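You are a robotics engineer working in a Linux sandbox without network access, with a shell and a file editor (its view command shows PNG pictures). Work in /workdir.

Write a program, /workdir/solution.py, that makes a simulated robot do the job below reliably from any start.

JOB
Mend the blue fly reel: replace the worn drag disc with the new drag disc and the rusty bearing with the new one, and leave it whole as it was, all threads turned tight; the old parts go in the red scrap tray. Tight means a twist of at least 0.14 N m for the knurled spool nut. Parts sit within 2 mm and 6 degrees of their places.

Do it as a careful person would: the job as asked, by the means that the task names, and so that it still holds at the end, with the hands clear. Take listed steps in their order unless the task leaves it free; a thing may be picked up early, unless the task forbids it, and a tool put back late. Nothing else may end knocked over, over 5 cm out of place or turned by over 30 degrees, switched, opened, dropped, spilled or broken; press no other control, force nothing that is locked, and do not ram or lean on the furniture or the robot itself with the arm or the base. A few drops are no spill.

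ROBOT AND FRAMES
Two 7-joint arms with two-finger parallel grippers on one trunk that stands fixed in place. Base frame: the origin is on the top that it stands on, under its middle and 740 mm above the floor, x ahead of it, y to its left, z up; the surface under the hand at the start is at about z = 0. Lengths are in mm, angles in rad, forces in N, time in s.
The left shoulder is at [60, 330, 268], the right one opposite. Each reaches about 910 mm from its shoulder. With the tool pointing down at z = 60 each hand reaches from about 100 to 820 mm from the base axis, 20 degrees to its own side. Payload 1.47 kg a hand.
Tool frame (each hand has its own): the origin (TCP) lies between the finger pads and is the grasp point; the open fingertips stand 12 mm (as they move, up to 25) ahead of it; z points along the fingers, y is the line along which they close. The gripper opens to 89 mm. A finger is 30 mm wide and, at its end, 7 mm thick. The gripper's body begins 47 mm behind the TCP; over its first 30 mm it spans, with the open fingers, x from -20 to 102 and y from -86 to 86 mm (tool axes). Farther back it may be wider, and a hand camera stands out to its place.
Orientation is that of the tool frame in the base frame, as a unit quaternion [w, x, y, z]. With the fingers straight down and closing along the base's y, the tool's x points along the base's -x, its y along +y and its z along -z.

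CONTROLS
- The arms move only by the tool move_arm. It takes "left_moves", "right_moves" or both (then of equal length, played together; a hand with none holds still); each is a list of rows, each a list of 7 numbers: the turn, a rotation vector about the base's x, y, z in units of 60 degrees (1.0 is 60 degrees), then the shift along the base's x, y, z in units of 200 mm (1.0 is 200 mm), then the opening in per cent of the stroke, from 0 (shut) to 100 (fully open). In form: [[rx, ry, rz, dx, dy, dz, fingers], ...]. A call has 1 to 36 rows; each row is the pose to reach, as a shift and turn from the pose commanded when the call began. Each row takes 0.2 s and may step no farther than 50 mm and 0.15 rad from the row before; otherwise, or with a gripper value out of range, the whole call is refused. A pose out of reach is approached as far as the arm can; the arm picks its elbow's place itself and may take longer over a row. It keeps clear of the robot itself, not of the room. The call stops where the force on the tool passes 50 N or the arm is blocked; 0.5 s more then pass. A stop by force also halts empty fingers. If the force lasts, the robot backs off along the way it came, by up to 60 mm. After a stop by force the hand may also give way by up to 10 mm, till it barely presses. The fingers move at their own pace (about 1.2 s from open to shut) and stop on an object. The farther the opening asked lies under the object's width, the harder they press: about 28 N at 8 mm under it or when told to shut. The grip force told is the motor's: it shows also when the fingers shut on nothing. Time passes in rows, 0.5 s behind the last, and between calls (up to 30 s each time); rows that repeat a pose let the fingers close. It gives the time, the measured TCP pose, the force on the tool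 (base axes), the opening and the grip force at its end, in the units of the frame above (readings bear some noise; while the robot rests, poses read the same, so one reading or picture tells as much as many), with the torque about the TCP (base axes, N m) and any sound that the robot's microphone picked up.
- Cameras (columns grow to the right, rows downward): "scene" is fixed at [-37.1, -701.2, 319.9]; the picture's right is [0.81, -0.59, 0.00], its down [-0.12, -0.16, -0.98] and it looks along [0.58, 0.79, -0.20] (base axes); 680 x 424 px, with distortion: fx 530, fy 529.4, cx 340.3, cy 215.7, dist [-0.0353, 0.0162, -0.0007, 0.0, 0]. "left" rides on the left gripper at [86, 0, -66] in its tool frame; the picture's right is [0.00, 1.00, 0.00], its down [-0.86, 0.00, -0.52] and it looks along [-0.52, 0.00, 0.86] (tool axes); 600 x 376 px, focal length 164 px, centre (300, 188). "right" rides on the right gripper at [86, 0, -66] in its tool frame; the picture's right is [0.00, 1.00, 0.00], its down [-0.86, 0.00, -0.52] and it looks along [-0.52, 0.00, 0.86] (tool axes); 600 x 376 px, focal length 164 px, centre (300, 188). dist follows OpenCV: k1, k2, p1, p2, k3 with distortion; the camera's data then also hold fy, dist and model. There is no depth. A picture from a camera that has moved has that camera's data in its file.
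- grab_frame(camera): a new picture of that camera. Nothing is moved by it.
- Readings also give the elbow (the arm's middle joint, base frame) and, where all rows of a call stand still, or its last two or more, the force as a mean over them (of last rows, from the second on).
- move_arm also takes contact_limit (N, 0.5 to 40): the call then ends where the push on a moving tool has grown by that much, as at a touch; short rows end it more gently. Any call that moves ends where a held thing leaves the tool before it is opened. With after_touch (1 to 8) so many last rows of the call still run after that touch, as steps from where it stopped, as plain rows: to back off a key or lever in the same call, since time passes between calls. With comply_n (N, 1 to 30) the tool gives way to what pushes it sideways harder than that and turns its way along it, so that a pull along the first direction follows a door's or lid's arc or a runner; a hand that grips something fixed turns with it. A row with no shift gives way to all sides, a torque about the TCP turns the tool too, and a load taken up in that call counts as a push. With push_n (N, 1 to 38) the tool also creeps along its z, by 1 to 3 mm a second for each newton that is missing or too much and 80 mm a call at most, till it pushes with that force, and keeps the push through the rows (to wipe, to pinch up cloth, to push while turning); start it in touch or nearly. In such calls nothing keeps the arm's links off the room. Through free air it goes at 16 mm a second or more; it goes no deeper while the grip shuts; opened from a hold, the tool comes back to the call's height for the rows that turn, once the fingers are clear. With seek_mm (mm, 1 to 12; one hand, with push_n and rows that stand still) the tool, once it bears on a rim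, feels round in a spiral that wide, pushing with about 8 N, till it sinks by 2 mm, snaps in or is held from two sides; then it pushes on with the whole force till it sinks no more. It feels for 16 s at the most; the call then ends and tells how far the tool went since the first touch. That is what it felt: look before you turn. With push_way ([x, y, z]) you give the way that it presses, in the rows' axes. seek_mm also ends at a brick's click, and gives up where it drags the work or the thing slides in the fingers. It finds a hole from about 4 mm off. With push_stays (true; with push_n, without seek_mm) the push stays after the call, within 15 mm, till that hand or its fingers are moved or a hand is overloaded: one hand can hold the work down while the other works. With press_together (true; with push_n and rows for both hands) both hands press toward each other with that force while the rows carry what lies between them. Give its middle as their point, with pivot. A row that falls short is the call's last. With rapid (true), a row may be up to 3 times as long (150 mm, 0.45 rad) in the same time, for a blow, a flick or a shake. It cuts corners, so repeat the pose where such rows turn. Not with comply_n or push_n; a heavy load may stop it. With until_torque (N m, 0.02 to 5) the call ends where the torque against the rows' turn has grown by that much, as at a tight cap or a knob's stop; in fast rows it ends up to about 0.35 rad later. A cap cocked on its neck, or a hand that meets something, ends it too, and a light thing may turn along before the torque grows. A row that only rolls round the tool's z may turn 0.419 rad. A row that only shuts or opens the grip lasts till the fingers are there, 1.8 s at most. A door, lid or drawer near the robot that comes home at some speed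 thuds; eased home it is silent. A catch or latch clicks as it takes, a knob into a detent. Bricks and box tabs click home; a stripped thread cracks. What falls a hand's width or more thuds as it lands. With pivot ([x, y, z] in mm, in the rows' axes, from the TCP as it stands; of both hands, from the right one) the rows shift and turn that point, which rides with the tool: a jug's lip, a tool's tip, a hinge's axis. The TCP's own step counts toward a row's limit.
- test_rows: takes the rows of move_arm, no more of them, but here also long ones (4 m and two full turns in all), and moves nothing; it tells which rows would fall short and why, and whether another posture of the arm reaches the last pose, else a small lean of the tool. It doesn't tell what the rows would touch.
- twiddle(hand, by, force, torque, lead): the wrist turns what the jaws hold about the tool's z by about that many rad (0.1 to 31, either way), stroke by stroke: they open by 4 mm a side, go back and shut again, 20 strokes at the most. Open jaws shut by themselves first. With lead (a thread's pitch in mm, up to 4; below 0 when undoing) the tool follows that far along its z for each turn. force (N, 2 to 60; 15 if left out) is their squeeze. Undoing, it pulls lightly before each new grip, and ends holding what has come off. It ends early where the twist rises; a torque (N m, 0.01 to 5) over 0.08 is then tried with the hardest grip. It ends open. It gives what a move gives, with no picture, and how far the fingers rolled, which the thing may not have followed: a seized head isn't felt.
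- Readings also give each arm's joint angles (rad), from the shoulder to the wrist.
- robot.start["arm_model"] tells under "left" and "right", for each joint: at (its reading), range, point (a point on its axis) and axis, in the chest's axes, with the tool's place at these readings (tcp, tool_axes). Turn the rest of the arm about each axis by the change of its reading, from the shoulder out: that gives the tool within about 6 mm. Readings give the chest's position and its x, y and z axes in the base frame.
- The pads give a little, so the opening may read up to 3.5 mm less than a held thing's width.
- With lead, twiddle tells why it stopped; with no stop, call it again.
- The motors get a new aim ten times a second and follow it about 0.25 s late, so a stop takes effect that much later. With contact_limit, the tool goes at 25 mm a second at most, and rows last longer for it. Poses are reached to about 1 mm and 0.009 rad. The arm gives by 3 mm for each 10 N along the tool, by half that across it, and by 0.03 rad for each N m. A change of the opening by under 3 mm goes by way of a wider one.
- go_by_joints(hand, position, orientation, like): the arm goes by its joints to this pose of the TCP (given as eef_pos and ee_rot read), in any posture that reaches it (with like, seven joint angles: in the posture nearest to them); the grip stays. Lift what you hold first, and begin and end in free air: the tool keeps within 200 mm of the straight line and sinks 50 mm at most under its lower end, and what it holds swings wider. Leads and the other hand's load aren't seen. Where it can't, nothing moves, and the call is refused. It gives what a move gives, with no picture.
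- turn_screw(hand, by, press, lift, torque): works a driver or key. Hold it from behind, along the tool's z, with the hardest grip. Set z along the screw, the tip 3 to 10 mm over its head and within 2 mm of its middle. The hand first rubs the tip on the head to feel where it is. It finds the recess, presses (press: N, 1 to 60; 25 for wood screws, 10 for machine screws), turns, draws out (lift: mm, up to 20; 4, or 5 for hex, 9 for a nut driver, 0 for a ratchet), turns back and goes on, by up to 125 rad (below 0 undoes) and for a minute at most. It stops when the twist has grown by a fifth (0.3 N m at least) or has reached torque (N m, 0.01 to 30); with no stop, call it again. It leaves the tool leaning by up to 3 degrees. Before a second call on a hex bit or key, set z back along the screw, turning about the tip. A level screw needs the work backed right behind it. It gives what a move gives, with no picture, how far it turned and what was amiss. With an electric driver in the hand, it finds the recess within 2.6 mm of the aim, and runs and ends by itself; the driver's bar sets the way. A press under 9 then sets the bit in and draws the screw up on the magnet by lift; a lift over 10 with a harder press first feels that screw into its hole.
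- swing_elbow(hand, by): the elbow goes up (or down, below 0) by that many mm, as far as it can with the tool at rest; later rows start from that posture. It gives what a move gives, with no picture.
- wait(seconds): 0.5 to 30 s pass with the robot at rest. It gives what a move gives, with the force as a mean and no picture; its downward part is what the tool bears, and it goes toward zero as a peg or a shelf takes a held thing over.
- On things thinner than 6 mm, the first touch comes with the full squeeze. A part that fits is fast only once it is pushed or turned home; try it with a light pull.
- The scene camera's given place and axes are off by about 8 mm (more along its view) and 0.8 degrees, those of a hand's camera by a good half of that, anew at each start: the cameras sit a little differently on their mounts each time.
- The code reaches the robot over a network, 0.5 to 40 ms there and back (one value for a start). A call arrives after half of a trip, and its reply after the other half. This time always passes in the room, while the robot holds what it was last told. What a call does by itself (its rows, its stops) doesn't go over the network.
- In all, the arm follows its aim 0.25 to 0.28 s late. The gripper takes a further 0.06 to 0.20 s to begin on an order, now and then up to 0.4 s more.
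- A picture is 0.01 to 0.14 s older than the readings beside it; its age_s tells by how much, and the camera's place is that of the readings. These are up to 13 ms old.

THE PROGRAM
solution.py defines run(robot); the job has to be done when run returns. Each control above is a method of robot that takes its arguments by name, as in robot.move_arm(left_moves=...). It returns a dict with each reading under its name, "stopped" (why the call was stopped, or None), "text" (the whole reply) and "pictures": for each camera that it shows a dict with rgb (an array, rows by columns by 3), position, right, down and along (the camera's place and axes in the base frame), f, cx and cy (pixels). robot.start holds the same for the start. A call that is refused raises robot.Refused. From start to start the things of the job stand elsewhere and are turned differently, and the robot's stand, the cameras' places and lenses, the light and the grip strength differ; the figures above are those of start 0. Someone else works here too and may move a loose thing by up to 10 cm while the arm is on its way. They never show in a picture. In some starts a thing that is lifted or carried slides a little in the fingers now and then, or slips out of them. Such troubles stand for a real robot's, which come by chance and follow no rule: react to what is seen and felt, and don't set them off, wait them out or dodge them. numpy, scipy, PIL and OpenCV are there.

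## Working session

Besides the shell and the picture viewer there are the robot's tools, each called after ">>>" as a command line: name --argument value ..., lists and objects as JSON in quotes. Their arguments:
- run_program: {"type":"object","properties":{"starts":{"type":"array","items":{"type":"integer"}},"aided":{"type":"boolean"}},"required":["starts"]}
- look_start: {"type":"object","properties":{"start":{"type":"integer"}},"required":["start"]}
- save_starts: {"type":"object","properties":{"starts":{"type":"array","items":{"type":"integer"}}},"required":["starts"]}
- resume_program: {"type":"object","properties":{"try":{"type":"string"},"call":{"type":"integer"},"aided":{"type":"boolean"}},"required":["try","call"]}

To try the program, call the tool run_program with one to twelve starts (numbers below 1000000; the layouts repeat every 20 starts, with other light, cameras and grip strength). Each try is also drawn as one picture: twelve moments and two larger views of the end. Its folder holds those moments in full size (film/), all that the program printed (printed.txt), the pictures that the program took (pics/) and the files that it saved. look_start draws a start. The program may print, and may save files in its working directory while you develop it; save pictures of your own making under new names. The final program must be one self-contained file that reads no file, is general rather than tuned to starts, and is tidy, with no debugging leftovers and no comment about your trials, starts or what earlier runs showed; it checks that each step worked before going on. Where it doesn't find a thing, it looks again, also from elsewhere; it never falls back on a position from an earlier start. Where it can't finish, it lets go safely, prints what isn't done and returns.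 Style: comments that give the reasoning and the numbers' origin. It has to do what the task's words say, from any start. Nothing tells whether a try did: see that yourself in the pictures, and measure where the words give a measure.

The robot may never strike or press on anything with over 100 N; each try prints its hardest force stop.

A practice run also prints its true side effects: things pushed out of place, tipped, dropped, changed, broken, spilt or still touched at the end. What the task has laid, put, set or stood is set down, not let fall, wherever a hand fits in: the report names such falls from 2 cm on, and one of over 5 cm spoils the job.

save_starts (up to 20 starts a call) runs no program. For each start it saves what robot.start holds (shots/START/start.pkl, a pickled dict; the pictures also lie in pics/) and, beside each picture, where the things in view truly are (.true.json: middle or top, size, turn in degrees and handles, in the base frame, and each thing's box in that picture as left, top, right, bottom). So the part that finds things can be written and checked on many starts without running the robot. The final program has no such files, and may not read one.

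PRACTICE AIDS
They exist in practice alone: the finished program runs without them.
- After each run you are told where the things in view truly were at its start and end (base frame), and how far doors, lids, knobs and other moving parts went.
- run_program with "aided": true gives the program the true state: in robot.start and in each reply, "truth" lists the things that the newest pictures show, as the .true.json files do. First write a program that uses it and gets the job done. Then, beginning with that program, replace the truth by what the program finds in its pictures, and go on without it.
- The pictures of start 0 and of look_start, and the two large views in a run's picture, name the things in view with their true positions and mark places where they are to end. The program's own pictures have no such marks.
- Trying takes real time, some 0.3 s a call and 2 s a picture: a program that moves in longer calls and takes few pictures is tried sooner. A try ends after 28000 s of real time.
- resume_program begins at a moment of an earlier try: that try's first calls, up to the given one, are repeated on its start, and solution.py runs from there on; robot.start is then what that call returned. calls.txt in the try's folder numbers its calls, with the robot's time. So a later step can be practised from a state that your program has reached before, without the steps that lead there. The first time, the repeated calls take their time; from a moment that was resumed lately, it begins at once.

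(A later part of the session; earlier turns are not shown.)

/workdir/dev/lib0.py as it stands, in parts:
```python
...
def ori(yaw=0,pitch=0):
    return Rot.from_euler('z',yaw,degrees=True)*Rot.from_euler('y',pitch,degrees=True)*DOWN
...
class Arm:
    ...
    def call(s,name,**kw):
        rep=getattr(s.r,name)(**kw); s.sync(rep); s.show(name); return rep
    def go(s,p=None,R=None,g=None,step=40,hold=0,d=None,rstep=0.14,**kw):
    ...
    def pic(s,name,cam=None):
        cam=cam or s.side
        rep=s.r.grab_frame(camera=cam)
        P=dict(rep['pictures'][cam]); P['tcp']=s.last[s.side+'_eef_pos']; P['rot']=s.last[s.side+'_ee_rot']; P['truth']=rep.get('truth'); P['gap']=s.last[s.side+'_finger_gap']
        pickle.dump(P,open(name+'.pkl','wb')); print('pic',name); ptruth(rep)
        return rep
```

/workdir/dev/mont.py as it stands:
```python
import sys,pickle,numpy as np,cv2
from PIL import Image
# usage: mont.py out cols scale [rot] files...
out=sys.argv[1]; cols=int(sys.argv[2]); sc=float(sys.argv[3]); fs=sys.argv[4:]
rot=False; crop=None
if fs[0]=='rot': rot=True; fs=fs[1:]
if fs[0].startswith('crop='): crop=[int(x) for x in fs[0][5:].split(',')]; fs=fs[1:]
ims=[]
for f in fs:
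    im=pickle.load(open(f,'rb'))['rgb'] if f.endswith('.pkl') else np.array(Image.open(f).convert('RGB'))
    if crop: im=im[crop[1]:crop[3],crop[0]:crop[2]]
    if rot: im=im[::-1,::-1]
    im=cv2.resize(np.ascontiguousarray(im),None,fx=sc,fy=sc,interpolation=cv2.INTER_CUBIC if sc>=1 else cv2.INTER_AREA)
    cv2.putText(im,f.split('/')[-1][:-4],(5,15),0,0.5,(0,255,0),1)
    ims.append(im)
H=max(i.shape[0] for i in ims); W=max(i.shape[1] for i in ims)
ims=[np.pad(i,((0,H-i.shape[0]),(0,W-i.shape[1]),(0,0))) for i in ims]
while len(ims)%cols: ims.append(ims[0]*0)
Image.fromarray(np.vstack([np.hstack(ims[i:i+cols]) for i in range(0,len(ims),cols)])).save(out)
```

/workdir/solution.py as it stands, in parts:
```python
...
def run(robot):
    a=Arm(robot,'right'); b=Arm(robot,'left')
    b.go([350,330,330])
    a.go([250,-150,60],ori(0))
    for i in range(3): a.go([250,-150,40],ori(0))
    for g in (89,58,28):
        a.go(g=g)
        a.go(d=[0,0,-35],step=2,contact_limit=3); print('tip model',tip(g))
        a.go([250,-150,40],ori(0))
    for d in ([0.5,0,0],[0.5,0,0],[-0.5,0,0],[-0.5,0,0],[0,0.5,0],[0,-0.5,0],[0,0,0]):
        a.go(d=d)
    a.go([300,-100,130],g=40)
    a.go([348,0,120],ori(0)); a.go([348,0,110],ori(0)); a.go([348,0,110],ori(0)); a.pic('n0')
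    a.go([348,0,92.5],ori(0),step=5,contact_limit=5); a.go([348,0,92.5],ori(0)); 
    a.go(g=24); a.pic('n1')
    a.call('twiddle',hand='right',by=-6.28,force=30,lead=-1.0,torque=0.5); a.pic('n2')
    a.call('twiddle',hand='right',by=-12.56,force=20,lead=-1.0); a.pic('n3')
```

>>> run_program --starts '[0]' --aided true

```text
start 0: the program ran to its end; ended at 129 s after 34 calls; force stops 0; side effects: none; picture: runs/003_start0/film.png
truly, at the start (base frame, mm): new drag disc middle [364.0, -241.0, 5.0], turned -158.0 degrees; new bearing middle [354.0, 125.0, 4.0], turned -43.0 degrees; reel spool middle [348.0, 0.0, 52.0], turned -90.0 degrees; knurled spool nut middle [348.0, 0.0, 72.0], turned -90.0 degrees; red scrap tray top [448.0, 300.0, 4.0], turned -93.0 degrees; scrap tray middle [448.0, 300.0, 11.0], turned -93.0 degrees; reel leaflet middle [598.0, -26.0, 133.0], turned -80.0 degrees
truly, at the end (base frame, mm): new drag disc middle [364.0, -241.0, 5.0], turned -158.0 degrees; new bearing middle [354.0, 125.0, 4.0], turned -43.0 degrees; reel spool middle [348.0, 0.0, 52.0], turned -90.0 degrees; knurled spool nut middle [348.0, 0.0, 76.0], turned -106.0 degrees; red scrap tray top [448.0, 300.0, 4.0], turned -93.0 degrees; reel leaflet middle [598.0, -26.0, 133.0], turned -80.0 degrees; scrap tray middle [448.0, 300.0, 11.0], turned -93.0 degrees
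': [28.0, 76.0]}
   T {'name': 'knurled spool nut', 'centre': [348.0, 0.0, 72.0], 'size': [28.0, 28.0, 12.0], 'yaw': -90.0, 'tilt': 0, 'foot_top_z': [66.0, 78.0]}
go 32.1 [347.2, 0.7, 93.0] [0.  0.  0.1] F [-0.5, -0.2, 0.1] T [0.01, 0.02, -0.01] gap 40.2 0.1 None
go 32.8 [348.1, -0.1, 93.1] [0. 0. 0.] F [0.5, 0.4, 0.3] T [0.0, -0.01, -0.01] gap 40.2 0.1 None
go 34.5 [348.1, 0.0, 93.1] [0. 0. 0.] F [0.5, 0.6, -0.1] T [-0.02, -0.03, -0.01] gap 28.1 11.1 None
pic n1
   T {'name': 'new drag disc', 'centre': [364.0, -241.0, 5.0], 'size': [50.0, 50.0, 9.0], 'yaw': -158.0, 'tilt': 0, 'foot_top_z': [0.0, 9.0]}
   T {'name': 'new bearing', 'centre': [354.0, 125.0, 4.0], 'size': [22.0, 22.0, 7.0], 'yaw': -43.0, 'tilt': 0, 'foot_top_z': [0.0, 7.0]}
   T {'name': 'reel spool', 'centre': [348.0, 0.0, 52.0], 'size': [100.0, 100.0, 48.0], 'yaw': -90.0, 'tilt': 0, 'foot_top_z': [28.0, 76.0]}
   T {'name': 'knurled spool nut', 'centre': [348.0, 0.0, 72.0], 'size': [28.0, 28.0, 12.0], 'yaw': -90.0, 'tilt': 0, 'foot_top_z': [66.0, 78.0]}
twiddle 68.6 [348.3, 0.1, 93.8] [-0.1 -0.2 -0.2] F [0.3, 0.1, -0.7] T [0.0, 0.05, -0.02] gap 42.3 0.0 None
      > fingers rolled: -6.283
      > strokes: 3
pic n2
   T {'name': 'new drag disc', 'centre': [364.0, -241.0, 5.0], 'size': [50.0, 50.0, 9.0], 'yaw': -158.0, 'tilt': 0, 'foot_top_z': [0.0, 9.0]}
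   T {'name': 'new bearing', 'centre': [354.0, 125.0, 4.0], 'size': [22.0, 22.0, 7.0], 'yaw': -43.0, 'tilt': 0, 'foot_top_z': [0.0, 7.0]}
   T {'name': 'reel spool', 'centre': [348.0, 0.0, 52.0], 'size': [100.0, 100.0, 48.0], 'yaw': -90.0, 'tilt': 0, 'foot_top_z': [28.0, 76.0]}
   T {'name': 'knurled spool nut', 'centre': [348.0, 0.0, 73.0], 'size': [28.0, 28.0, 12.0], 'yaw': -105.0, 'tilt': 0, 'foot_top_z': [67.0, 79.0]}
twiddle 128.5 [348.2, -0.2, 95.5] [ 0.6  0.2 -1. ] F [0.3, 0.3, -0.6] T [0.0, 0.0, 0.01] gap 41.2 0.2 None
      > fingers rolled: -12.566
      > strokes: 5
pic n3
   T {'name': 'new drag disc', 'centre': [364.0, -241.0, 5.0], 'size': [50.0, 50.0, 9.0], 'yaw': -158.0, 'tilt': 0, 'foot_top_z': [0.0, 9.0]}
   T {'name': 'new bearing', 'centre': [354.0, 125.0, 4.0], 'size': [22.0, 22.0, 7.0], 'yaw': -43.0, 'tilt': 0, 'foot_top_z': [0.0, 7.0]}
   T {'name': 'reel spool', 'centre': [348.0, 0.0, 52.0], 'size': [100.0, 100.0, 48.0], 'yaw': -90.0, 'tilt': 0, 'foot_top_z': [28.0, 76.0]}
   T {'name': 'knurled spool nut', 'centre': [348.0, 0.0, 76.0], 'size': [28.0, 28.0, 12.0], 'yaw': -106.0, 'tilt': 0, 'foot_top_z': [70.0, 81.0]}
```

```bash
cd /workdir; cat $(ls -d runs/* | tail -1)/printed.txt
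```

```text
go 1.5 [350.0, 330.5, 329.8] [-0.1 -0.1  0.1] F [0.9, -0.8, -1.0] T [-0.01, 0.01, 0.01] gap 88.7 0.0 None
go 3.6 [251.4, -150.3, 61.3] [-0.1  0.   0.1] F [-0.1, 0.3, 1.0] T [0.01, 0.0, -0.02] gap 88.8 0.1 None
go 4.4 [249.7, -150.1, 40.4] [0.  0.1 0. ] F [0.2, 0.1, -0.8] T [-0.03, 0.01, -0.03] gap 88.8 0.0 None
go 5.1 [249.3, -150.0, 39.9] [0.  0.  0.1] F [0.3, -0.1, 0.2] T [0.0, 0.03, 0.01] gap 88.8 0.0 None
go 5.8 [249.9, -149.0, 38.8] [0.  0.  0.1] F [0.1, 0.3, 0.3] T [0.01, 0.03, -0.02] gap 88.8 0.0 None
go 6.6 [249.8, -149.1, 38.8] [0. 0. 0.] F [0.4, 0.1, -0.3] T [0.05, -0.04, -0.01] gap 88.8 0.1 None
go 10.3 [249.7, -149.7, 12.2] [0. 0. 0.] F [0.0, 0.1, 1.0] T [0.02, -0.01, 0.01] gap 88.8 0.0 stopped in row 16 (right hand): the force on the tool changed by as much as was asked; the commanded pose now lies on the row's line, as far along as the tool got
      > stopped in row 16 (right hand): the force on the tool changed by as much as was asked; the commanded pose now lies on the row's line, as far along as the tool got
tip model 11.87147545720623
go 11.0 [248.5, -149.4, 39.7] [ 0.1 -0.1 -0. ] F [0.3, 0.1, 0.7] T [-0.03, -0.01, 0.0] gap 88.8 0.1 None
go 12.3 [248.5, -149.4, 39.4] [ 0.   0.  -0.5] F [0.8, -1.1, 0.2] T [-0.01, -0.04, -0.02] gap 57.7 0.0 None
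go 15.2 [250.3, -150.6, 21.4] [ 0.   0.  -0.5] F [-0.4, 0.8, 0.5] T [-0.02, 0.05, -0.03] gap 57.7 0.1 stopped in row 11 (right hand): the force on the tool changed by as much as was asked; the commanded pose now lies on the row's line, as far along as the tool got
      > stopped in row 11 (right hand): the force on the tool changed by as much as was asked; the commanded pose now lies on the row's line, as far along as the tool got
tip model 21.14971356630158
go 15.9 [249.5, -150.2, 39.4] [-0.  -0.1  0.1] F [0.1, -0.2, 0.5] T [0.01, 0.0, -0.03] gap 57.7 0.1 None
go 17.2 [249.5, -150.1, 39.5] [0. 0. 0.] F [0.3, -0.1, -0.5] T [0.03, 0.02, 0.01] gap 28.1 0.0 None
go 19.6 [249.5, -150.0, 25.0] [0. 0. 0.] F [0.2, 0.1, 1.2] T [0.01, 0.05, 0.01] gap 28.1 0.1 stopped in row 9 (right hand): the force on the tool changed by as much as was asked; the commanded pose now lies on the row's line, as far along as the tool got
      > stopped in row 9 (right hand): the force on the tool changed by as much as was asked; the commanded pose now lies on the row's line, as far along as the tool got
tip model 24.72163597811884
go 20.4 [249.2, -150.3, 39.7] [ 0.  -0.1  0. ] F [-0.1, -0.2, -0.1] T [0.03, 0.07, 0.01] gap 28.1 0.0 None
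go 21.1 [249.4, -150.0, 39.7] [0. 0. 0.] F [-0.1, -0.6, 0.3] T [0.0, -0.01, -0.02] gap 28.1 0.0 None
go 21.8 [250.9, -150.1, 40.9] [0. 0. 0.] F [-0.1, 0.6, -0.4] T [0.02, -0.01, -0.03] gap 28.1 0.1 None
go 22.5 [250.9, -150.0, 40.9] [0. 0. 0.] F [-0.3, 0.4, 1.0] T [0.01, 0.01, 0.02] gap 28.1 0.1 None
go 23.3 [249.6, -150.2, 40.6] [ 0.  -0.1  0. ] F [1.0, -0.1, 0.1] T [-0.02, -0.01, 0.02] gap 28.1 0.1 None
go 24.0 [249.6, -150.3, 40.5] [0. 0. 0.] F [-0.2, 0.5, 0.6] T [-0.01, -0.01, 0.02] gap 28.1 0.1 None
go 24.7 [249.4, -150.2, 40.0] [0. 0. 0.] F [0.8, -0.1, -0.2] T [0.01, 0.04, -0.02] gap 28.1 0.0 None
go 25.5 [249.6, -150.0, 40.3] [0. 0. 0.] F [0.2, 0.1, -0.8] T [0.05, 0.01, 0.02] gap 28.1 0.1 None
go 26.6 [301.9, -99.4, 128.7] [0. 0. 0.] F [0.1, -0.9, 0.4] T [-0.01, -0.01, 0.01] gap 40.2 0.1 None
go 28.5 [347.2, -1.4, 120.6] [ 0.  -0.1  0. ] F [-0.6, 0.4, 0.2] T [0.0, 0.03, -0.02] gap 40.2 0.1 None
go 30.0 [347.6, 1.3, 111.0] [0. 0. 0.] F [0.0, 0.4, 0.2] T [-0.03, 0.01, -0.02] gap 40.2 0.0 None
go 30.7 [348.3, -0.2, 109.4] [0. 0. 0.] F [0.1, -0.7, 0.6] T [-0.04, 0.02, 0.0] gap 40.2 0.1 None
pic n0
   T {'name': 'new drag disc', 'centre': [364.0, -241.0, 5.0], 'size': [50.0, 50.0, 9.0], 'yaw': -158.0, 'tilt': 0, 'foot_top_z': [0.0, 9.0]}
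   T {'name': 'new bearing', 'centre': [354.0, 125.0, 4.0], 'size': [22.0, 22.0, 7.0], 'yaw': -43.0, 'tilt': 0, 'foot_top_z': [0.0, 7.0]}
   T {'name': 'reel spool', 'centre': [348.0, 0.0, 52.0], 'size': [100.0, 100.0, 48.0], 'yaw': -90.0, 'tilt': 0, 'foot_top_z': [28.0, 76.0]}
   T {'name': 'knurled spool nut', 'centre': [348.0, 0.0, 72.0], 'size': [28.0, 28.0, 12.0], 'yaw': -90.0, 'tilt': 0, 'foot_top_z': [66.0, 78.0]}
go 32.1 [347.2, 0.7, 93.0] [0.  0.  0.1] F [-0.5, -0.2, 0.1] T [0.01, 0.02, -0.01] gap 40.2 0.1 None
go 32.8 [348.1, -0.1, 93.1] [0. 0. 0.] F [0.5, 0.4, 0.3] T [0.0, -0.01, -0.01] gap 40.2 0.1 None
go 34.5 [348.1, 0.0, 93.1] [0. 0. 0.] F [0.5, 0.6, -0.1] T [-0.02, -0.03, -0.01] gap 28.1 11.1 None
pic n1
   T {'name': 'new drag disc', 'centre': [364.0, -241.0, 5.0], 'size': [50.0, 50.0, 9.0], 'yaw': -158.0, 'tilt': 0, 'foot_top_z': [0.0, 9.0]}
   T {'name': 'new bearing', 'centre': [354.0, 125.0, 4.0], 'size': [22.0, 22.0, 7.0], 'yaw': -43.0, 'tilt': 0, 'foot_top_z': [0.0, 7.0]}
   T {'name': 'reel spool', 'centre': [348.0, 0.0, 52.0], 'size': [100.0, 100.0, 48.0], 'yaw': -90.0, 'tilt': 0, 'foot_top_z': [28.0, 76.0]}
   T {'name': 'knurled spool nut', 'centre': [348.0, 0.0, 72.0], 'size': [28.0, 28.0, 12.0], 'yaw': -90.0, 'tilt': 0, 'foot_top_z': [66.0, 78.0]}
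twiddle 68.6 [348.3, 0.1, 93.8] [-0.1 -0.2 -0.2] F [0.3, 0.1, -0.7] T [0.0, 0.05, -0.02] gap 42.3 0.0 None
      > fingers rolled: -6.283
      > strokes: 3
pic n2
   T {'name': 'new drag disc', 'centre': [364.0, -241.0, 5.0], 'size': [50.0, 50.0, 9.0], 'yaw': -158.0, 'tilt': 0, 'foot_top_z': [0.0, 9.0]}
   T {'name': 'new bearing', 'centre': [354.0, 125.0, 4.0], 'size': [22.0, 22.0, 7.0], 'yaw': -43.0, 'tilt': 0, 'foot_top_z': [0.0, 7.0]}
   T {'name': 'reel spool', 'centre': [348.0, 0.0, 52.0], 'size': [100.0, 100.0, 48.0], 'yaw': -90.0, 'tilt': 0, 'foot_top_z': [28.0, 76.0]}
   T {'name': 'knurled spool nut', 'centre': [348.0, 0.0, 73.0], 'size': [28.0, 28.0, 12.0], 'yaw': -105.0, 'tilt': 0, 'foot_top_z': [67.0, 79.0]}
twiddle 128.5 [348.2, -0.2, 95.5] [ 0.6  0.2 -1. ] F [0.3, 0.3, -0.6] T [0.0, 0.0, 0.01] gap 41.2 0.2 None
      > fingers rolled: -12.566
      > strokes: 5
pic n3
   T {'name': 'new drag disc', 'centre': [364.0, -241.0, 5.0], 'size': [50.0, 50.0, 9.0], 'yaw': -158.0, 'tilt': 0, 'foot_top_z': [0.0, 9.0]}
   T {'name': 'new bearing', 'centre': [354.0, 125.0, 4.0], 'size': [22.0, 22.0, 7.0], 'yaw': -43.0, 'tilt': 0, 'foot_top_z': [0.0, 7.0]}
   T {'name': 'reel spool', 'centre': [348.0, 0.0, 52.0], 'size': [100.0, 100.0, 48.0], 'yaw': -90.0, 'tilt': 0, 'foot_top_z': [28.0, 76.0]}
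   T {'name': 'knurled spool nut', 'centre': [348.0, 0.0, 76.0], 'size': [28.0, 28.0, 12.0], 'yaw': -106.0, 'tilt': 0, 'foot_top_z': [70.0, 81.0]}
```

```bash
cd /workdir; cat > dev/e3.py <<'E'
def run(robot):
    a=Arm(robot,'right'); b=Arm(robot,'left')
    a.call('twiddle',hand='right',by=-25,force=20,lead=-1.25); a.pic('n4')
    if a.last['right_finger_force']<3: return
    a.g=20/.89
    a.go(d=[0,0,10],step=2,contact_limit=6)
    a.go(d=[0,0,30]); a.pic('n5')
    a.go([230,-130,130],ori(0))
    a.go([230,-130,40],ori(0)); 
    a.go(d=[0,0,-25],step=2,contact_limit=3)
    a.go(g=45)
    a.go(d=[0,0,60]); a.pic('n6')
    a.go([348,0,130],ori(0),g=89); a.pic('s1')
    a.go([348,0,95],ori(0)); a.pic('s2')
    a.go([318,0,95],ori(0,-30)); a.pic('s3')
    a.go([400,0,100],ori(0,15)); a.pic('s4')
    a.go([348,0,130],ori(0),g=89)
E
cat dev/lib0.py dev/e3.py > solution.py; tail -2 runs/003_start0/calls.txt
```

```text
33 128.5 s twiddle
34 128.5 s grab_frame
```

>>> resume_program --try "runs/003_start0" --call 33 --aided true

```text
start 0: the program ran to its end; ended at 202 s after 2 calls; force stops 0; side effects: none; picture: runs/004_start0/film.png
truly, at the start (base frame, mm): new drag disc middle [364.0, -241.0, 5.0], turned -158.0 degrees; new bearing middle [354.0, 125.0, 4.0], turned -43.0 degrees; reel spool middle [348.0, 0.0, 52.0], turned -90.0 degrees; knurled spool nut middle [348.0, 0.0, 72.0], turned -90.0 degrees; red scrap tray top [448.0, 300.0, 4.0], turned -93.0 degrees; scrap tray middle [448.0, 300.0, 11.0], turned -93.0 degrees; reel leaflet middle [598.0, -26.0, 133.0], turned -80.0 degrees
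truly, at the end (base frame, mm): new drag disc middle [364.0, -241.0, 5.0], turned -158.0 degrees; new bearing middle [354.0, 125.0, 4.0], turned -43.0 degrees; reel spool middle [348.0, 0.0, 52.0], turned -90.0 degrees; knurled spool nut middle [348.0, 0.0, 79.0], turned 104.0 degrees; red scrap tray top [448.0, 300.0, 4.0], turned -93.0 degrees; reel leaflet middle [598.0, -26.0, 133.0], turned -80.0 degrees; scrap tray middle [448.0, 300.0, 11.0], turned -93.0 degrees
twiddle 202.4 [347.9, 0.5, 98.4] [ 0.1  0.3 29.5] F [1.0, 0.1, 0.0] T [-0.03, 0.0, 0.02] gap 41.3 0.1 None
      > fingers rolled: -16.232
      > strokes: 6
pic n4
   T {'name': 'new drag disc', 'centre': [364.0, -241.0, 5.0], 'size': [50.0, 50.0, 9.0], 'yaw': -158.0, 'tilt': 0, 'foot_top_z': [0.0, 9.0]}
   T {'name': 'new bearing', 'centre': [354.0, 125.0, 4.0], 'size': [22.0, 22.0, 7.0], 'yaw': -43.0, 'tilt': 0, 'foot_top_z': [0.0, 7.0]}
   T {'name': 'reel spool', 'centre': [348.0, 0.0, 52.0], 'size': [100.0, 100.0, 48.0], 'yaw': -90.0, 'tilt': 0, 'foot_top_z': [28.0, 76.0]}
   T {'name': 'knurled spool nut', 'centre': [348.0, 0.0, 79.0], 'size': [28.0, 28.0, 12.0], 'yaw': 104.0, 'tilt': 0, 'foot_top_z': [73.0, 85.0]}
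```

```bash
cd /workdir; R=$(ls -d runs/* | tail -1); grep -v "new drag\|new bear" $R/printed.txt;  python3 dev/mont.py pics/m1.png 2 2.4 crop=100,40,500,320 $R/n5.pkl $R/s[2-4].pkl
```

```text
twiddle 202.4 [347.9, 0.5, 98.4] [ 0.1  0.3 29.5] F [1.0, 0.1, 0.0] T [-0.03, 0.0, 0.02] gap 41.3 0.1 None
      > fingers rolled: -16.232
      > strokes: 6
pic n4
   T {'name': 'reel spool', 'centre': [348.0, 0.0, 52.0], 'size': [100.0, 100.0, 48.0], 'yaw': -90.0, 'tilt': 0, 'foot_top_z': [28.0, 76.0]}
   T {'name': 'knurled spool nut', 'centre': [348.0, 0.0, 79.0], 'size': [28.0, 28.0, 12.0], 'yaw': 104.0, 'tilt': 0, 'foot_top_z': [73.0, 85.0]}Traceback (most recent call last):
  File "/workdir/dev/mont.py", line 10, in <module>
    im=pickle.load(open(f,'rb'))['rgb'] if f.endswith('.pkl') else np.array(Image.open(f).convert('RGB'))
                   ~~~~^^^^^^^^
FileNotFoundError: [Errno 2] No such file or directory: 'runs/004_start0/n5.pkl'
```

View /workdir/pics/m1.png

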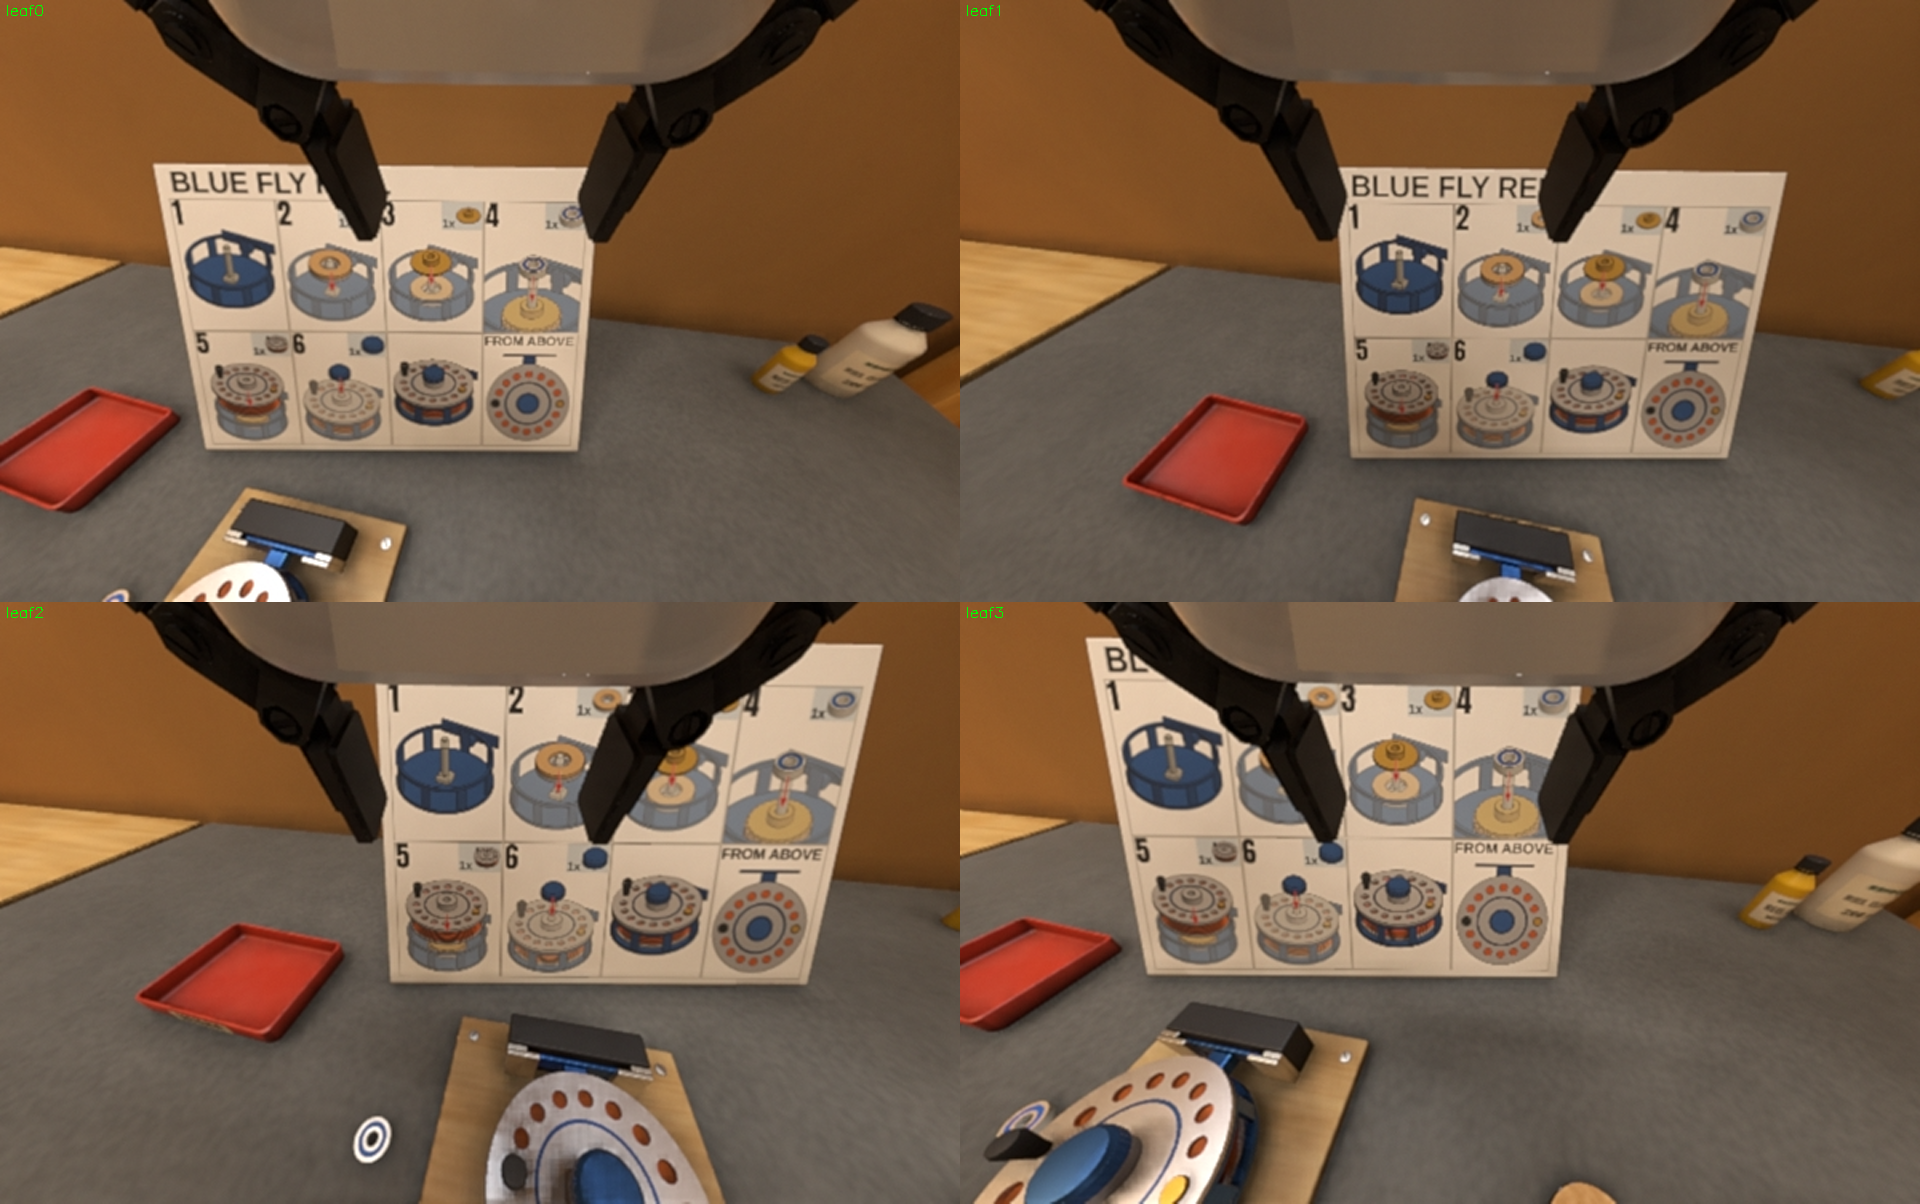

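```bash
cd /workdir; python3 - <<'E'
s=open('dev/e3.py').read()
s=s.replace("""    a.call('twiddle',hand='right',by=-25,force=20,lead=-1.25); a.pic('n4')
""","""    for i in range(3):
        rep=a.call('twiddle',hand='right',by=-25,force=20,lead=-1.25); print(rep['text']); a.pic('n4')
        if a.last['right_finger_force']>3: break
""")
open('dev/e3.py','w').write(s)
E
cat dev/lib0.py dev/e3.py > solution.py; tail -2 runs/004_start0/calls.txt
```

```text
34 202.4 s twiddle
35 202.4 s grab_frame
```

>>> resume_program --try "runs/004_start0" --call 34 --aided true

```text
start 0: the program ran to its end; ended at 238 s after 20 calls; force stops 0; side effects: none; picture: runs/005_start0/film.png
truly, at the start (base frame, mm): new drag disc middle [364.0, -241.0, 5.0], turned -158.0 degrees; new bearing middle [354.0, 125.0, 4.0], turned -43.0 degrees; reel spool middle [348.0, 0.0, 52.0], turned -90.0 degrees; knurled spool nut middle [348.0, 0.0, 72.0], turned -90.0 degrees; red scrap tray top [448.0, 300.0, 4.0], turned -93.0 degrees; scrap tray middle [448.0, 300.0, 11.0], turned -93.0 degrees; reel leaflet middle [598.0, -26.0, 133.0], turned -80.0 degrees
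truly, at the end (base frame, mm): new drag disc middle [364.0, -241.0, 5.0], turned -158.0 degrees; new bearing middle [354.0, 125.0, 4.0], turned -43.0 degrees; reel spool middle [348.0, 0.0, 52.0], turned -90.0 degrees; knurled spool nut middle [232.0, -130.0, 6.0], turned -105.0 degrees; red scrap tray top [448.0, 300.0, 4.0], turned -93.0 degrees; reel leaflet middle [598.0, -26.0, 133.0], turned -80.0 degrees; scrap tray middle [448.0, 300.0, 11.0], turned -93.0 degrees
0, 22.0, 7.0], 'yaw': -43.0, 'tilt': 0, 'foot_top_z': [0.0, 7.0]}
   T {'name': 'reel spool', 'centre': [348.0, 0.0, 52.0], 'size': [100.0, 100.0, 48.0], 'yaw': -90.0, 'tilt': 0, 'foot_top_z': [28.0, 76.0]}
   T {'name': 'knurled spool nut', 'centre': [232.0, -130.0, 6.0], 'size': [28.0, 28.0, 12.0], 'yaw': -105.0, 'tilt': 0, 'foot_top_z': [0.0, 12.0]}
go 232.8 [346.4, 0.5, 93.4] [0.2 0.2 0.2] F [0.0, -0.5, 0.5] T [0.01, -0.01, 0.01] gap 88.8 0.0 None
pic s2
   T {'name': 'new drag disc', 'centre': [364.0, -241.0, 5.0], 'size': [50.0, 50.0, 9.0], 'yaw': -158.0, 'tilt': 0, 'foot_top_z': [0.0, 9.0]}
   T {'name': 'new bearing', 'centre': [354.0, 125.0, 4.0], 'size': [22.0, 22.0, 7.0], 'yaw': -43.0, 'tilt': 0, 'foot_top_z': [0.0, 7.0]}
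   T {'name': 'reel spool', 'centre': [348.0, 0.0, 52.0], 'size': [100.0, 100.0, 48.0], 'yaw': -90.0, 'tilt': 0, 'foot_top_z': [28.0, 76.0]}
   T {'name': 'knurled spool nut', 'centre': [232.0, -130.0, 6.0], 'size': [28.0, 28.0, 12.0], 'yaw': -105.0, 'tilt': 0, 'foot_top_z': [0.0, 12.0]}
go 235.0 [318.5, 0.4, 95.6] [ -0.2 -29.7  -0.1] F [-0.5, 0.3, -0.3] T [0.02, 0.01, -0.01] gap 88.8 0.0 None
pic s3
   T {'name': 'new drag disc', 'centre': [364.0, -241.0, 5.0], 'size': [50.0, 50.0, 9.0], 'yaw': -158.0, 'tilt': 0, 'foot_top_z': [0.0, 9.0]}
   T {'name': 'new bearing', 'centre': [354.0, 125.0, 4.0], 'size': [22.0, 22.0, 7.0], 'yaw': -43.0, 'tilt': 0, 'foot_top_z': [0.0, 7.0]}
   T {'name': 'reel spool', 'centre': [348.0, 0.0, 52.0], 'size': [100.0, 100.0, 48.0], 'yaw': -90.0, 'tilt': 0, 'foot_top_z': [28.0, 76.0]}
   T {'name': 'knurled spool nut', 'centre': [232.0, -130.0, 6.0], 'size': [28.0, 28.0, 12.0], 'yaw': -105.0, 'tilt': 0, 'foot_top_z': [0.0, 12.0]}
go 236.7 [400.1, -1.9, 99.7] [ 0.  14.9  0.4] F [-0.2, 0.3, 0.9] T [0.02, 0.02, 0.02] gap 88.8 0.1 None
pic s4
   T {'name': 'new drag disc', 'centre': [364.0, -241.0, 5.0], 'size': [50.0, 50.0, 9.0], 'yaw': -158.0, 'tilt': 0, 'foot_top_z': [0.0, 9.0]}
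   T {'name': 'new bearing', 'centre': [354.0, 125.0, 4.0], 'size': [22.0, 22.0, 7.0], 'yaw': -43.0, 'tilt': 0, 'foot_top_z': [0.0, 7.0]}
   T {'name': 'reel spool', 'centre': [348.0, 0.0, 52.0], 'size': [100.0, 100.0, 48.0], 'yaw': -90.0, 'tilt': 0, 'foot_top_z': [28.0, 76.0]}
   T {'name': 'knurled spool nut', 'centre': [232.0, -130.0, 6.0], 'size': [28.0, 28.0, 12.0], 'yaw': -105.0, 'tilt': 0, 'foot_top_z': [0.0, 12.0]}
go 237.9 [348.2, 1.5, 129.8] [ 0.  -0.2 -0.3] F [-0.2, 0.0, 0.7] T [0.03, 0.0, -0.01] gap 88.8 0.1 None
```

```bash
cd /workdir; R=$(ls -d runs/* | tail -1); grep -v "new drag\|new bear\|^left_" $R/printed.txt;  python3 dev/mont.py pics/m3.png 2 2.4 crop=100,40,500,320 $R/n5.pkl $R/s[2-4].pkl; tail -1 $R/calls.txt
```

```text
twiddle 219.8 [347.7, 0.5, 103.8] [-0.2  0.2 29.4] F [0.5, -0.1, 0.0] T [0.04, 0.0, 0.0] gap 26.9 27.6 it has come off its thread and is still held
      > fingers rolled: -3.142
      > strokes: 2
      > stopped: it has come off its thread and is still held
clock: 219.8
right_eef_pos: [347.7, 0.5, 103.8]
right_ee_rot: [-0.001, -0.254, 0.967, -0.002]
right_ft_force: [0.5, -0.1, 0.0]
right_wrist_torque: [0.04, 0.0, 0.0]
right_finger_gap: 26.9
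right_finger_force: 27.6
right_joint angles: [0.264, 0.105, 0.595, 2.328, -0.091, 0.733, -2.731]
right_elbow: [124.2, -284.4, 555.0]
chest position: [0.1, 0.1, 267.9]
chest axes: [[1.0, 0.0, 0.0], [0.0, 1.0, 0.0], [0.0, 0.0, 1.0]]
fingers rolled: -3.142
strokes: 2
stopped: it has come off its thread and is still held
pic n4
   T {'name': 'reel spool', 'centre': [348.0, 0.0, 52.0], 'size': [100.0, 100.0, 48.0], 'yaw': -90.0, 'tilt': 0, 'foot_top_z': [28.0, 76.0]}
   T {'name': 'knurled spool nut', 'centre': [348.0, 1.0, 84.0], 'size': [28.0, 28.0, 12.0], 'yaw': -76.0, 'tilt': 0, 'foot_top_z': [79.0, 90.0]}
go 221.4 [347.4, 0.9, 114.3] [-0.2  0.2 29.4] F [-0.1, -0.2, -0.5] T [0.0, -0.01, -0.02] gap 26.9 27.9 None
go 222.1 [346.2, 0.1, 145.1] [-0.2  0.1 29.3] F [0.5, 0.1, -0.2] T [-0.01, -0.05, -0.01] gap 26.9 27.4 None
pic n5
   T {'name': 'reel spool', 'centre': [348.0, 0.0, 52.0], 'size': [100.0, 100.0, 48.0], 'yaw': -90.0, 'tilt': 0, 'foot_top_z': [28.0, 76.0]}
   T {'name': 'knurled spool nut', 'centre': [346.0, 0.0, 126.0], 'size': [28.0, 28.0, 12.0], 'yaw': -76.0, 'tilt': 0, 'foot_top_z': [120.0, 132.0]}
go 223.7 [230.5, -129.7, 126.4] [0.5 0.2 0. ] F [-0.9, -0.5, -0.3] T [0.01, 0.02, 0.03] gap 26.9 27.8 None
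go 224.8 [229.1, -128.7, 41.4] [-0.6 -0.1  0.5] F [0.0, 0.9, -1.1] T [0.0, -0.02, 0.04] gap 26.9 27.6 None
go 227.5 [231.3, -130.4, 25.4] [-0.5  0.   0.5] F [-0.5, -0.5, 1.2] T [-0.03, 0.02, 0.01] gap 26.9 28.0 stopped in row 11 (right hand): the force on the tool changed by as much as was asked; the commanded pose now lies on the row's line, as far along as the tool got
      > stopped in row 11 (right hand): the force on the tool changed by as much as was asked; the commanded pose now lies on the row's line, as far along as the tool got
go 228.6 [231.4, -130.3, 25.3] [-0.5  0.   0.5] F [-0.1, -0.4, 0.1] T [-0.02, 0.02, 0.0] gap 45.2 0.2 None
go 229.6 [229.8, -130.1, 84.4] [-0.3 -0.2  0.5] F [0.3, 0.7, 0.0] T [-0.01, 0.02, 0.0] gap 45.2 0.0 None
pic n6
   T {'name': 'reel spool', 'centre': [348.0, 0.0, 52.0], 'size': [100.0, 100.0, 48.0], 'yaw': -90.0, 'tilt': 0, 'foot_top_z': [28.0, 76.0]}
   T {'name': 'knurled spool nut', 'centre': [232.0, -130.0, 6.0], 'size': [28.0, 28.0, 12.0], 'yaw': -105.0, 'tilt': 0, 'foot_top_z': [0.0, 12.0]}
go 231.9 [349.8, -0.4, 132.0] [-0.1 -0.2 -0.5] F [-0.3, 0.3, 0.8] T [0.02, 0.01, 0.01] gap 88.8 0.0 None
pic s1
   T {'name': 'reel spool', 'centre': [348.0, 0.0, 52.0], 'size': [100.0, 100.0, 48.0], 'yaw': -90.0, 'tilt': 0, 'foot_top_z': [28.0, 76.0]}
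   T {'name': 'knurled spool nut', 'centre': [232.0, -130.0, 6.0], 'size': [28.0, 28.0, 12.0], 'yaw': -105.0, 'tilt': 0, 'foot_top_z': [0.0, 12.0]}
go 232.8 [346.4, 0.5, 93.4] [0.2 0.2 0.2] F [0.0, -0.5, 0.5] T [0.01, -0.01, 0.01] gap 88.8 0.0 None
pic s2
   T {'name': 'reel spool', 'centre': [348.0, 0.0, 52.0], 'size': [100.0, 100.0, 48.0], 'yaw': -90.0, 'tilt': 0, 'foot_top_z': [28.0, 76.0]}
   T {'name': 'knurled spool nut', 'centre': [232.0, -130.0, 6.0], 'size': [28.0, 28.0, 12.0], 'yaw': -105.0, 'tilt': 0, 'foot_top_z': [0.0, 12.0]}
go 235.0 [318.5, 0.4, 95.6] [ -0.2 -29.7  -0.1] F [-0.5, 0.3, -0.3] T [0.02, 0.01, -0.01] gap 88.8 0.0 None
pic s3
   T {'name': 'reel spool', 'centre': [348.0, 0.0, 52.0], 'size': [100.0, 100.0, 48.0], 'yaw': -90.0, 'tilt': 0, 'foot_top_z': [28.0, 76.0]}
   T {'name': 'knurled spool nut', 'centre': [232.0, -130.0, 6.0], 'size': [28.0, 28.0, 12.0], 'yaw': -105.0, 'tilt': 0, 'foot_top_z': [0.0, 12.0]}
go 236.7 [400.1, -1.9, 99.7] [ 0.  14.9  0.4] F [-0.2, 0.3, 0.9] T [0.02, 0.02, 0.02] gap 88.8 0.1 None
pic s4
   T {'name': 'reel spool', 'centre': [348.0, 0.0, 52.0], 'size': [100.0, 100.0, 48.0], 'yaw': -90.0, 'tilt': 0, 'foot_top_z': [28.0, 76.0]}
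   T {'name': 'knurled spool nut', 'centre': [232.0, -130.0, 6.0], 'size': [28.0, 28.0, 12.0], 'yaw': -105.0, 'tilt': 0, 'foot_top_z': [0.0, 12.0]}
go 237.9 [348.2, 1.5, 129.8] [ 0.  -0.2 -0.3] F [-0.2, 0.0, 0.7] T [0.03, 0.0, -0.01] gap 88.8 0.1 None
54 237.9 s move_arm
```

View /workdir/pics/m3.png

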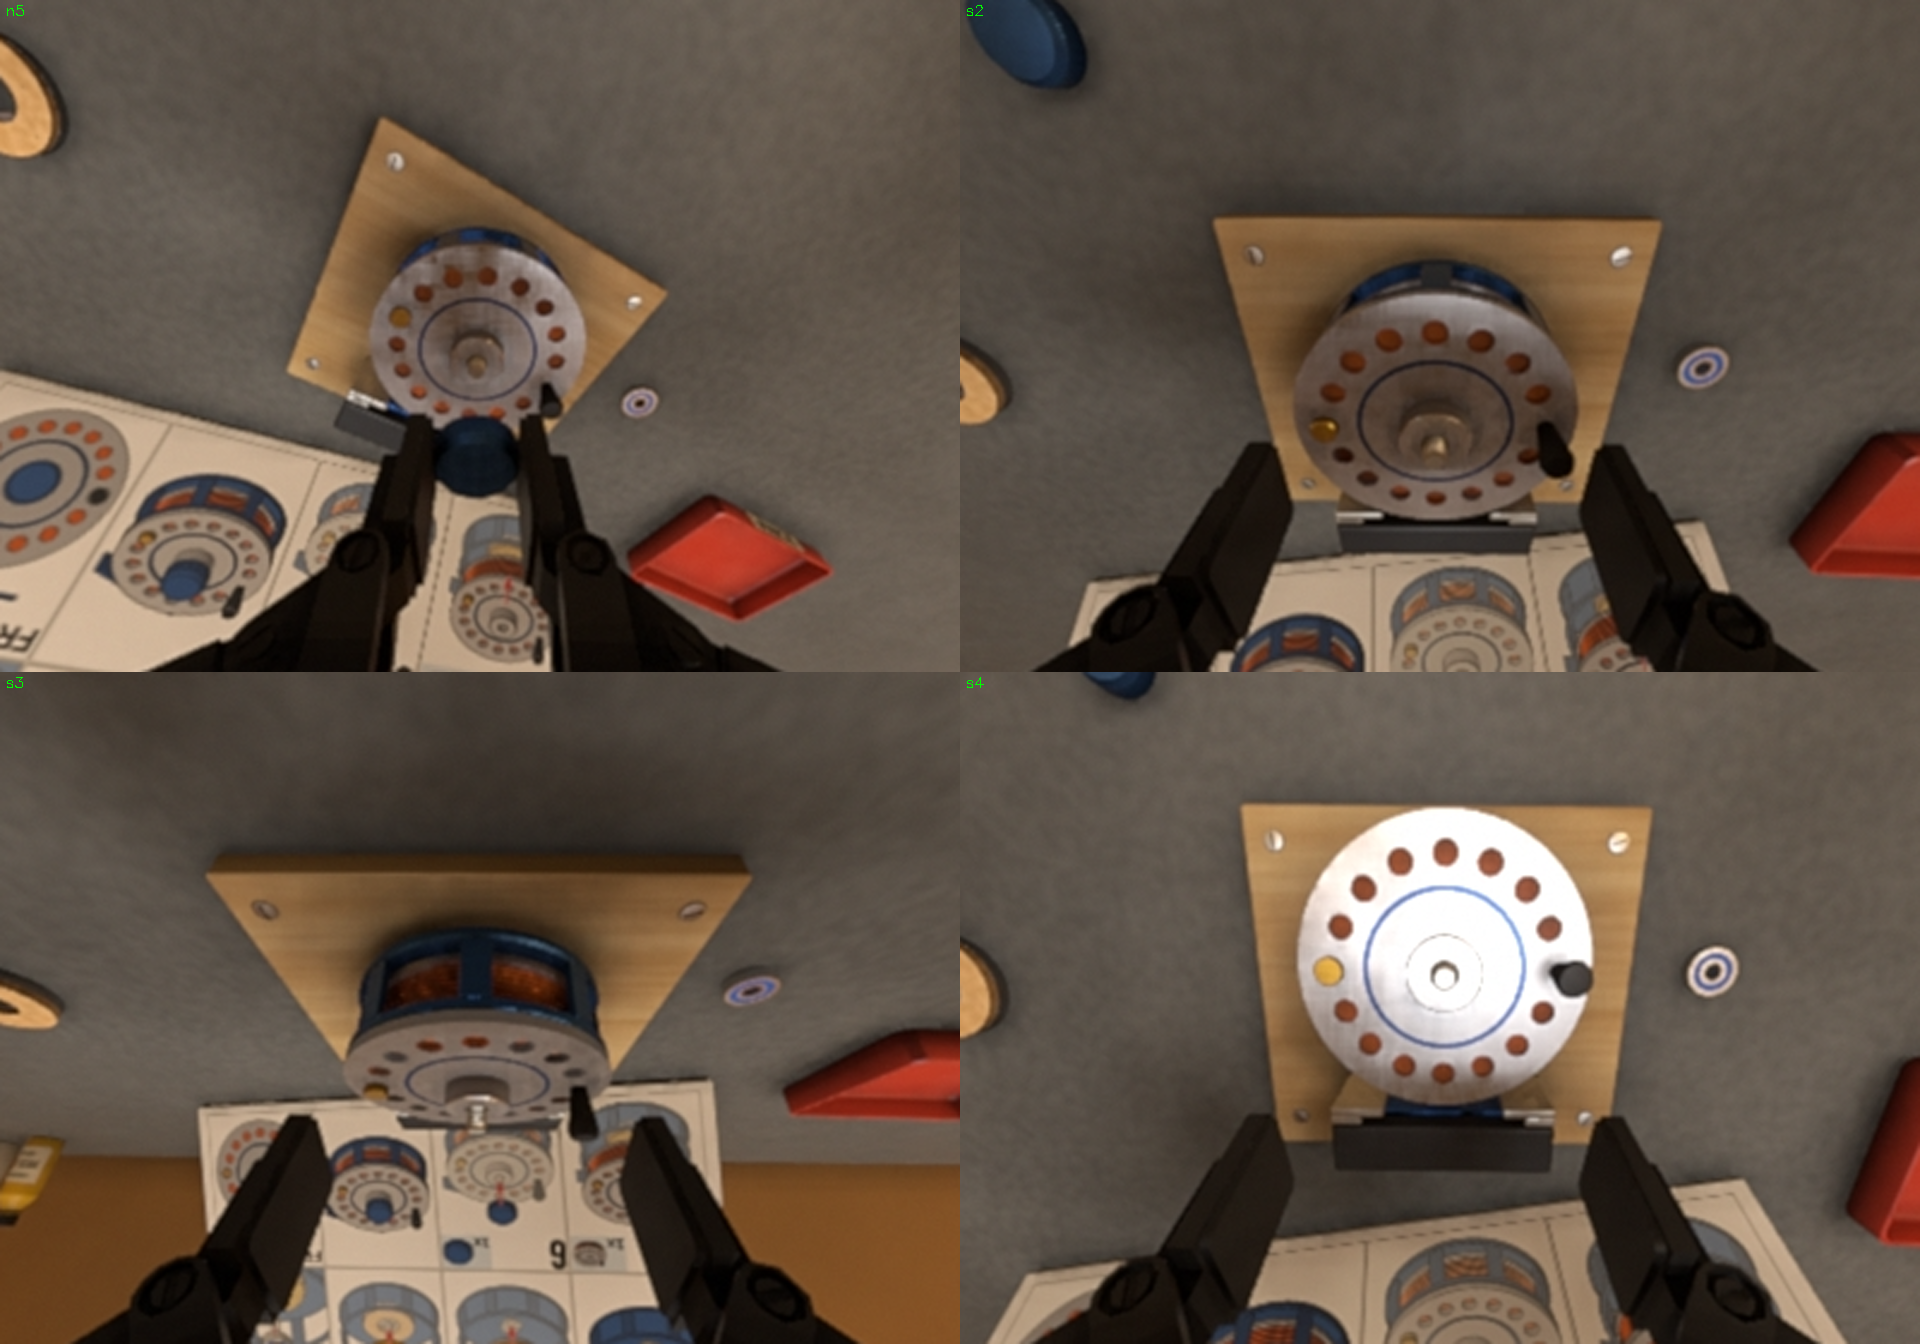

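```bash
cd /workdir; cat >> dev/lib0.py <<'E'
def tr(rep,name):
    for t in rep.get('truth') or []:
        if name in t['name']: return t
E
cat > dev/e4.py <<'E'
def views(a,n):
    a.go([348,0,130],ori(0),g=89)
    a.go([348,0,90],ori(0)); rep=a.pic(n+'1')
    a.go([318,0,85],ori(0,-15)); a.pic(n+'2')
    a.go([400,0,95],ori(0,15)); rep=a.pic(n+'3')
    a.go([348,0,115],ori(0),g=89)
    return rep
def take(a,w,ztop,xy):
    a.go([348,0,112],ori(0),g=w+8); a.go([348,0,ztop+27],ori(0),step=10); a.go([348,0,ztop+27],ori(0))
    a.go(d=[0,0,-9],step=1,contact_limit=3)
    a.go(d=[0,0,0.7])
    a.go(g=max(0,w-9))
    a.go(d=[0,0,10],step=2,contact_limit=10); a.pic('h%d'%ztop)
    a.go(d=[0,0,50],step=5,contact_limit=10); a.pic('i%d'%ztop)
    a.go([xy[0],xy[1],150],ori(0))
    a.go([xy[0],xy[1],70],ori(0)); 
    a.go(d=[0,0,-55],step=3,contact_limit=3)
    a.go(g=w+15)
    a.go(d=[0,0,90]); a.pic('j%d'%ztop)
def run(robot):
    a=Arm(robot,'right')
    a.call('twiddle',hand='right',by=-25,force=20,lead=-1.25)
    a.g=20/.89
    a.go(d=[0,0,30])
    a.go([230,-130,130],ori(0))
    a.go([230,-130,40],ori(0)); 
    a.go(d=[0,0,-25],step=2,contact_limit=3)
    a.go(g=45)
    a.go(d=[0,0,90])
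    a.go([348,0,112],ori(0),g=0); a.go(g=0); a.go([348,0,105],ori(0)); a.go(d=[0,0,-9],step=1,contact_limit=3)
    take(a,25,64,[330,-150])
    rep=views(a,'a')
    t=tr(rep,'rusty'); take(a,22,t['foot_top_z'][1],[448,300])
    rep=views(a,'b')
    t=[t for t in rep['truth'] if 'centre' in t and abs(t['centre'][0]-348)+abs(t['centre'][1])<4]
    t=max(t,key=lambda t:t['foot_top_z'][1]); take(a,24,t['foot_top_z'][1],[220,-40])
    rep=views(a,'c')
    t=tr(rep,'worn'); take(a,50,t['foot_top_z'][1]-3,[448,265])
    rep=views(a,'d')
E
cat dev/lib0.py dev/e4.py > solution.py
```

```text
(no output)
```

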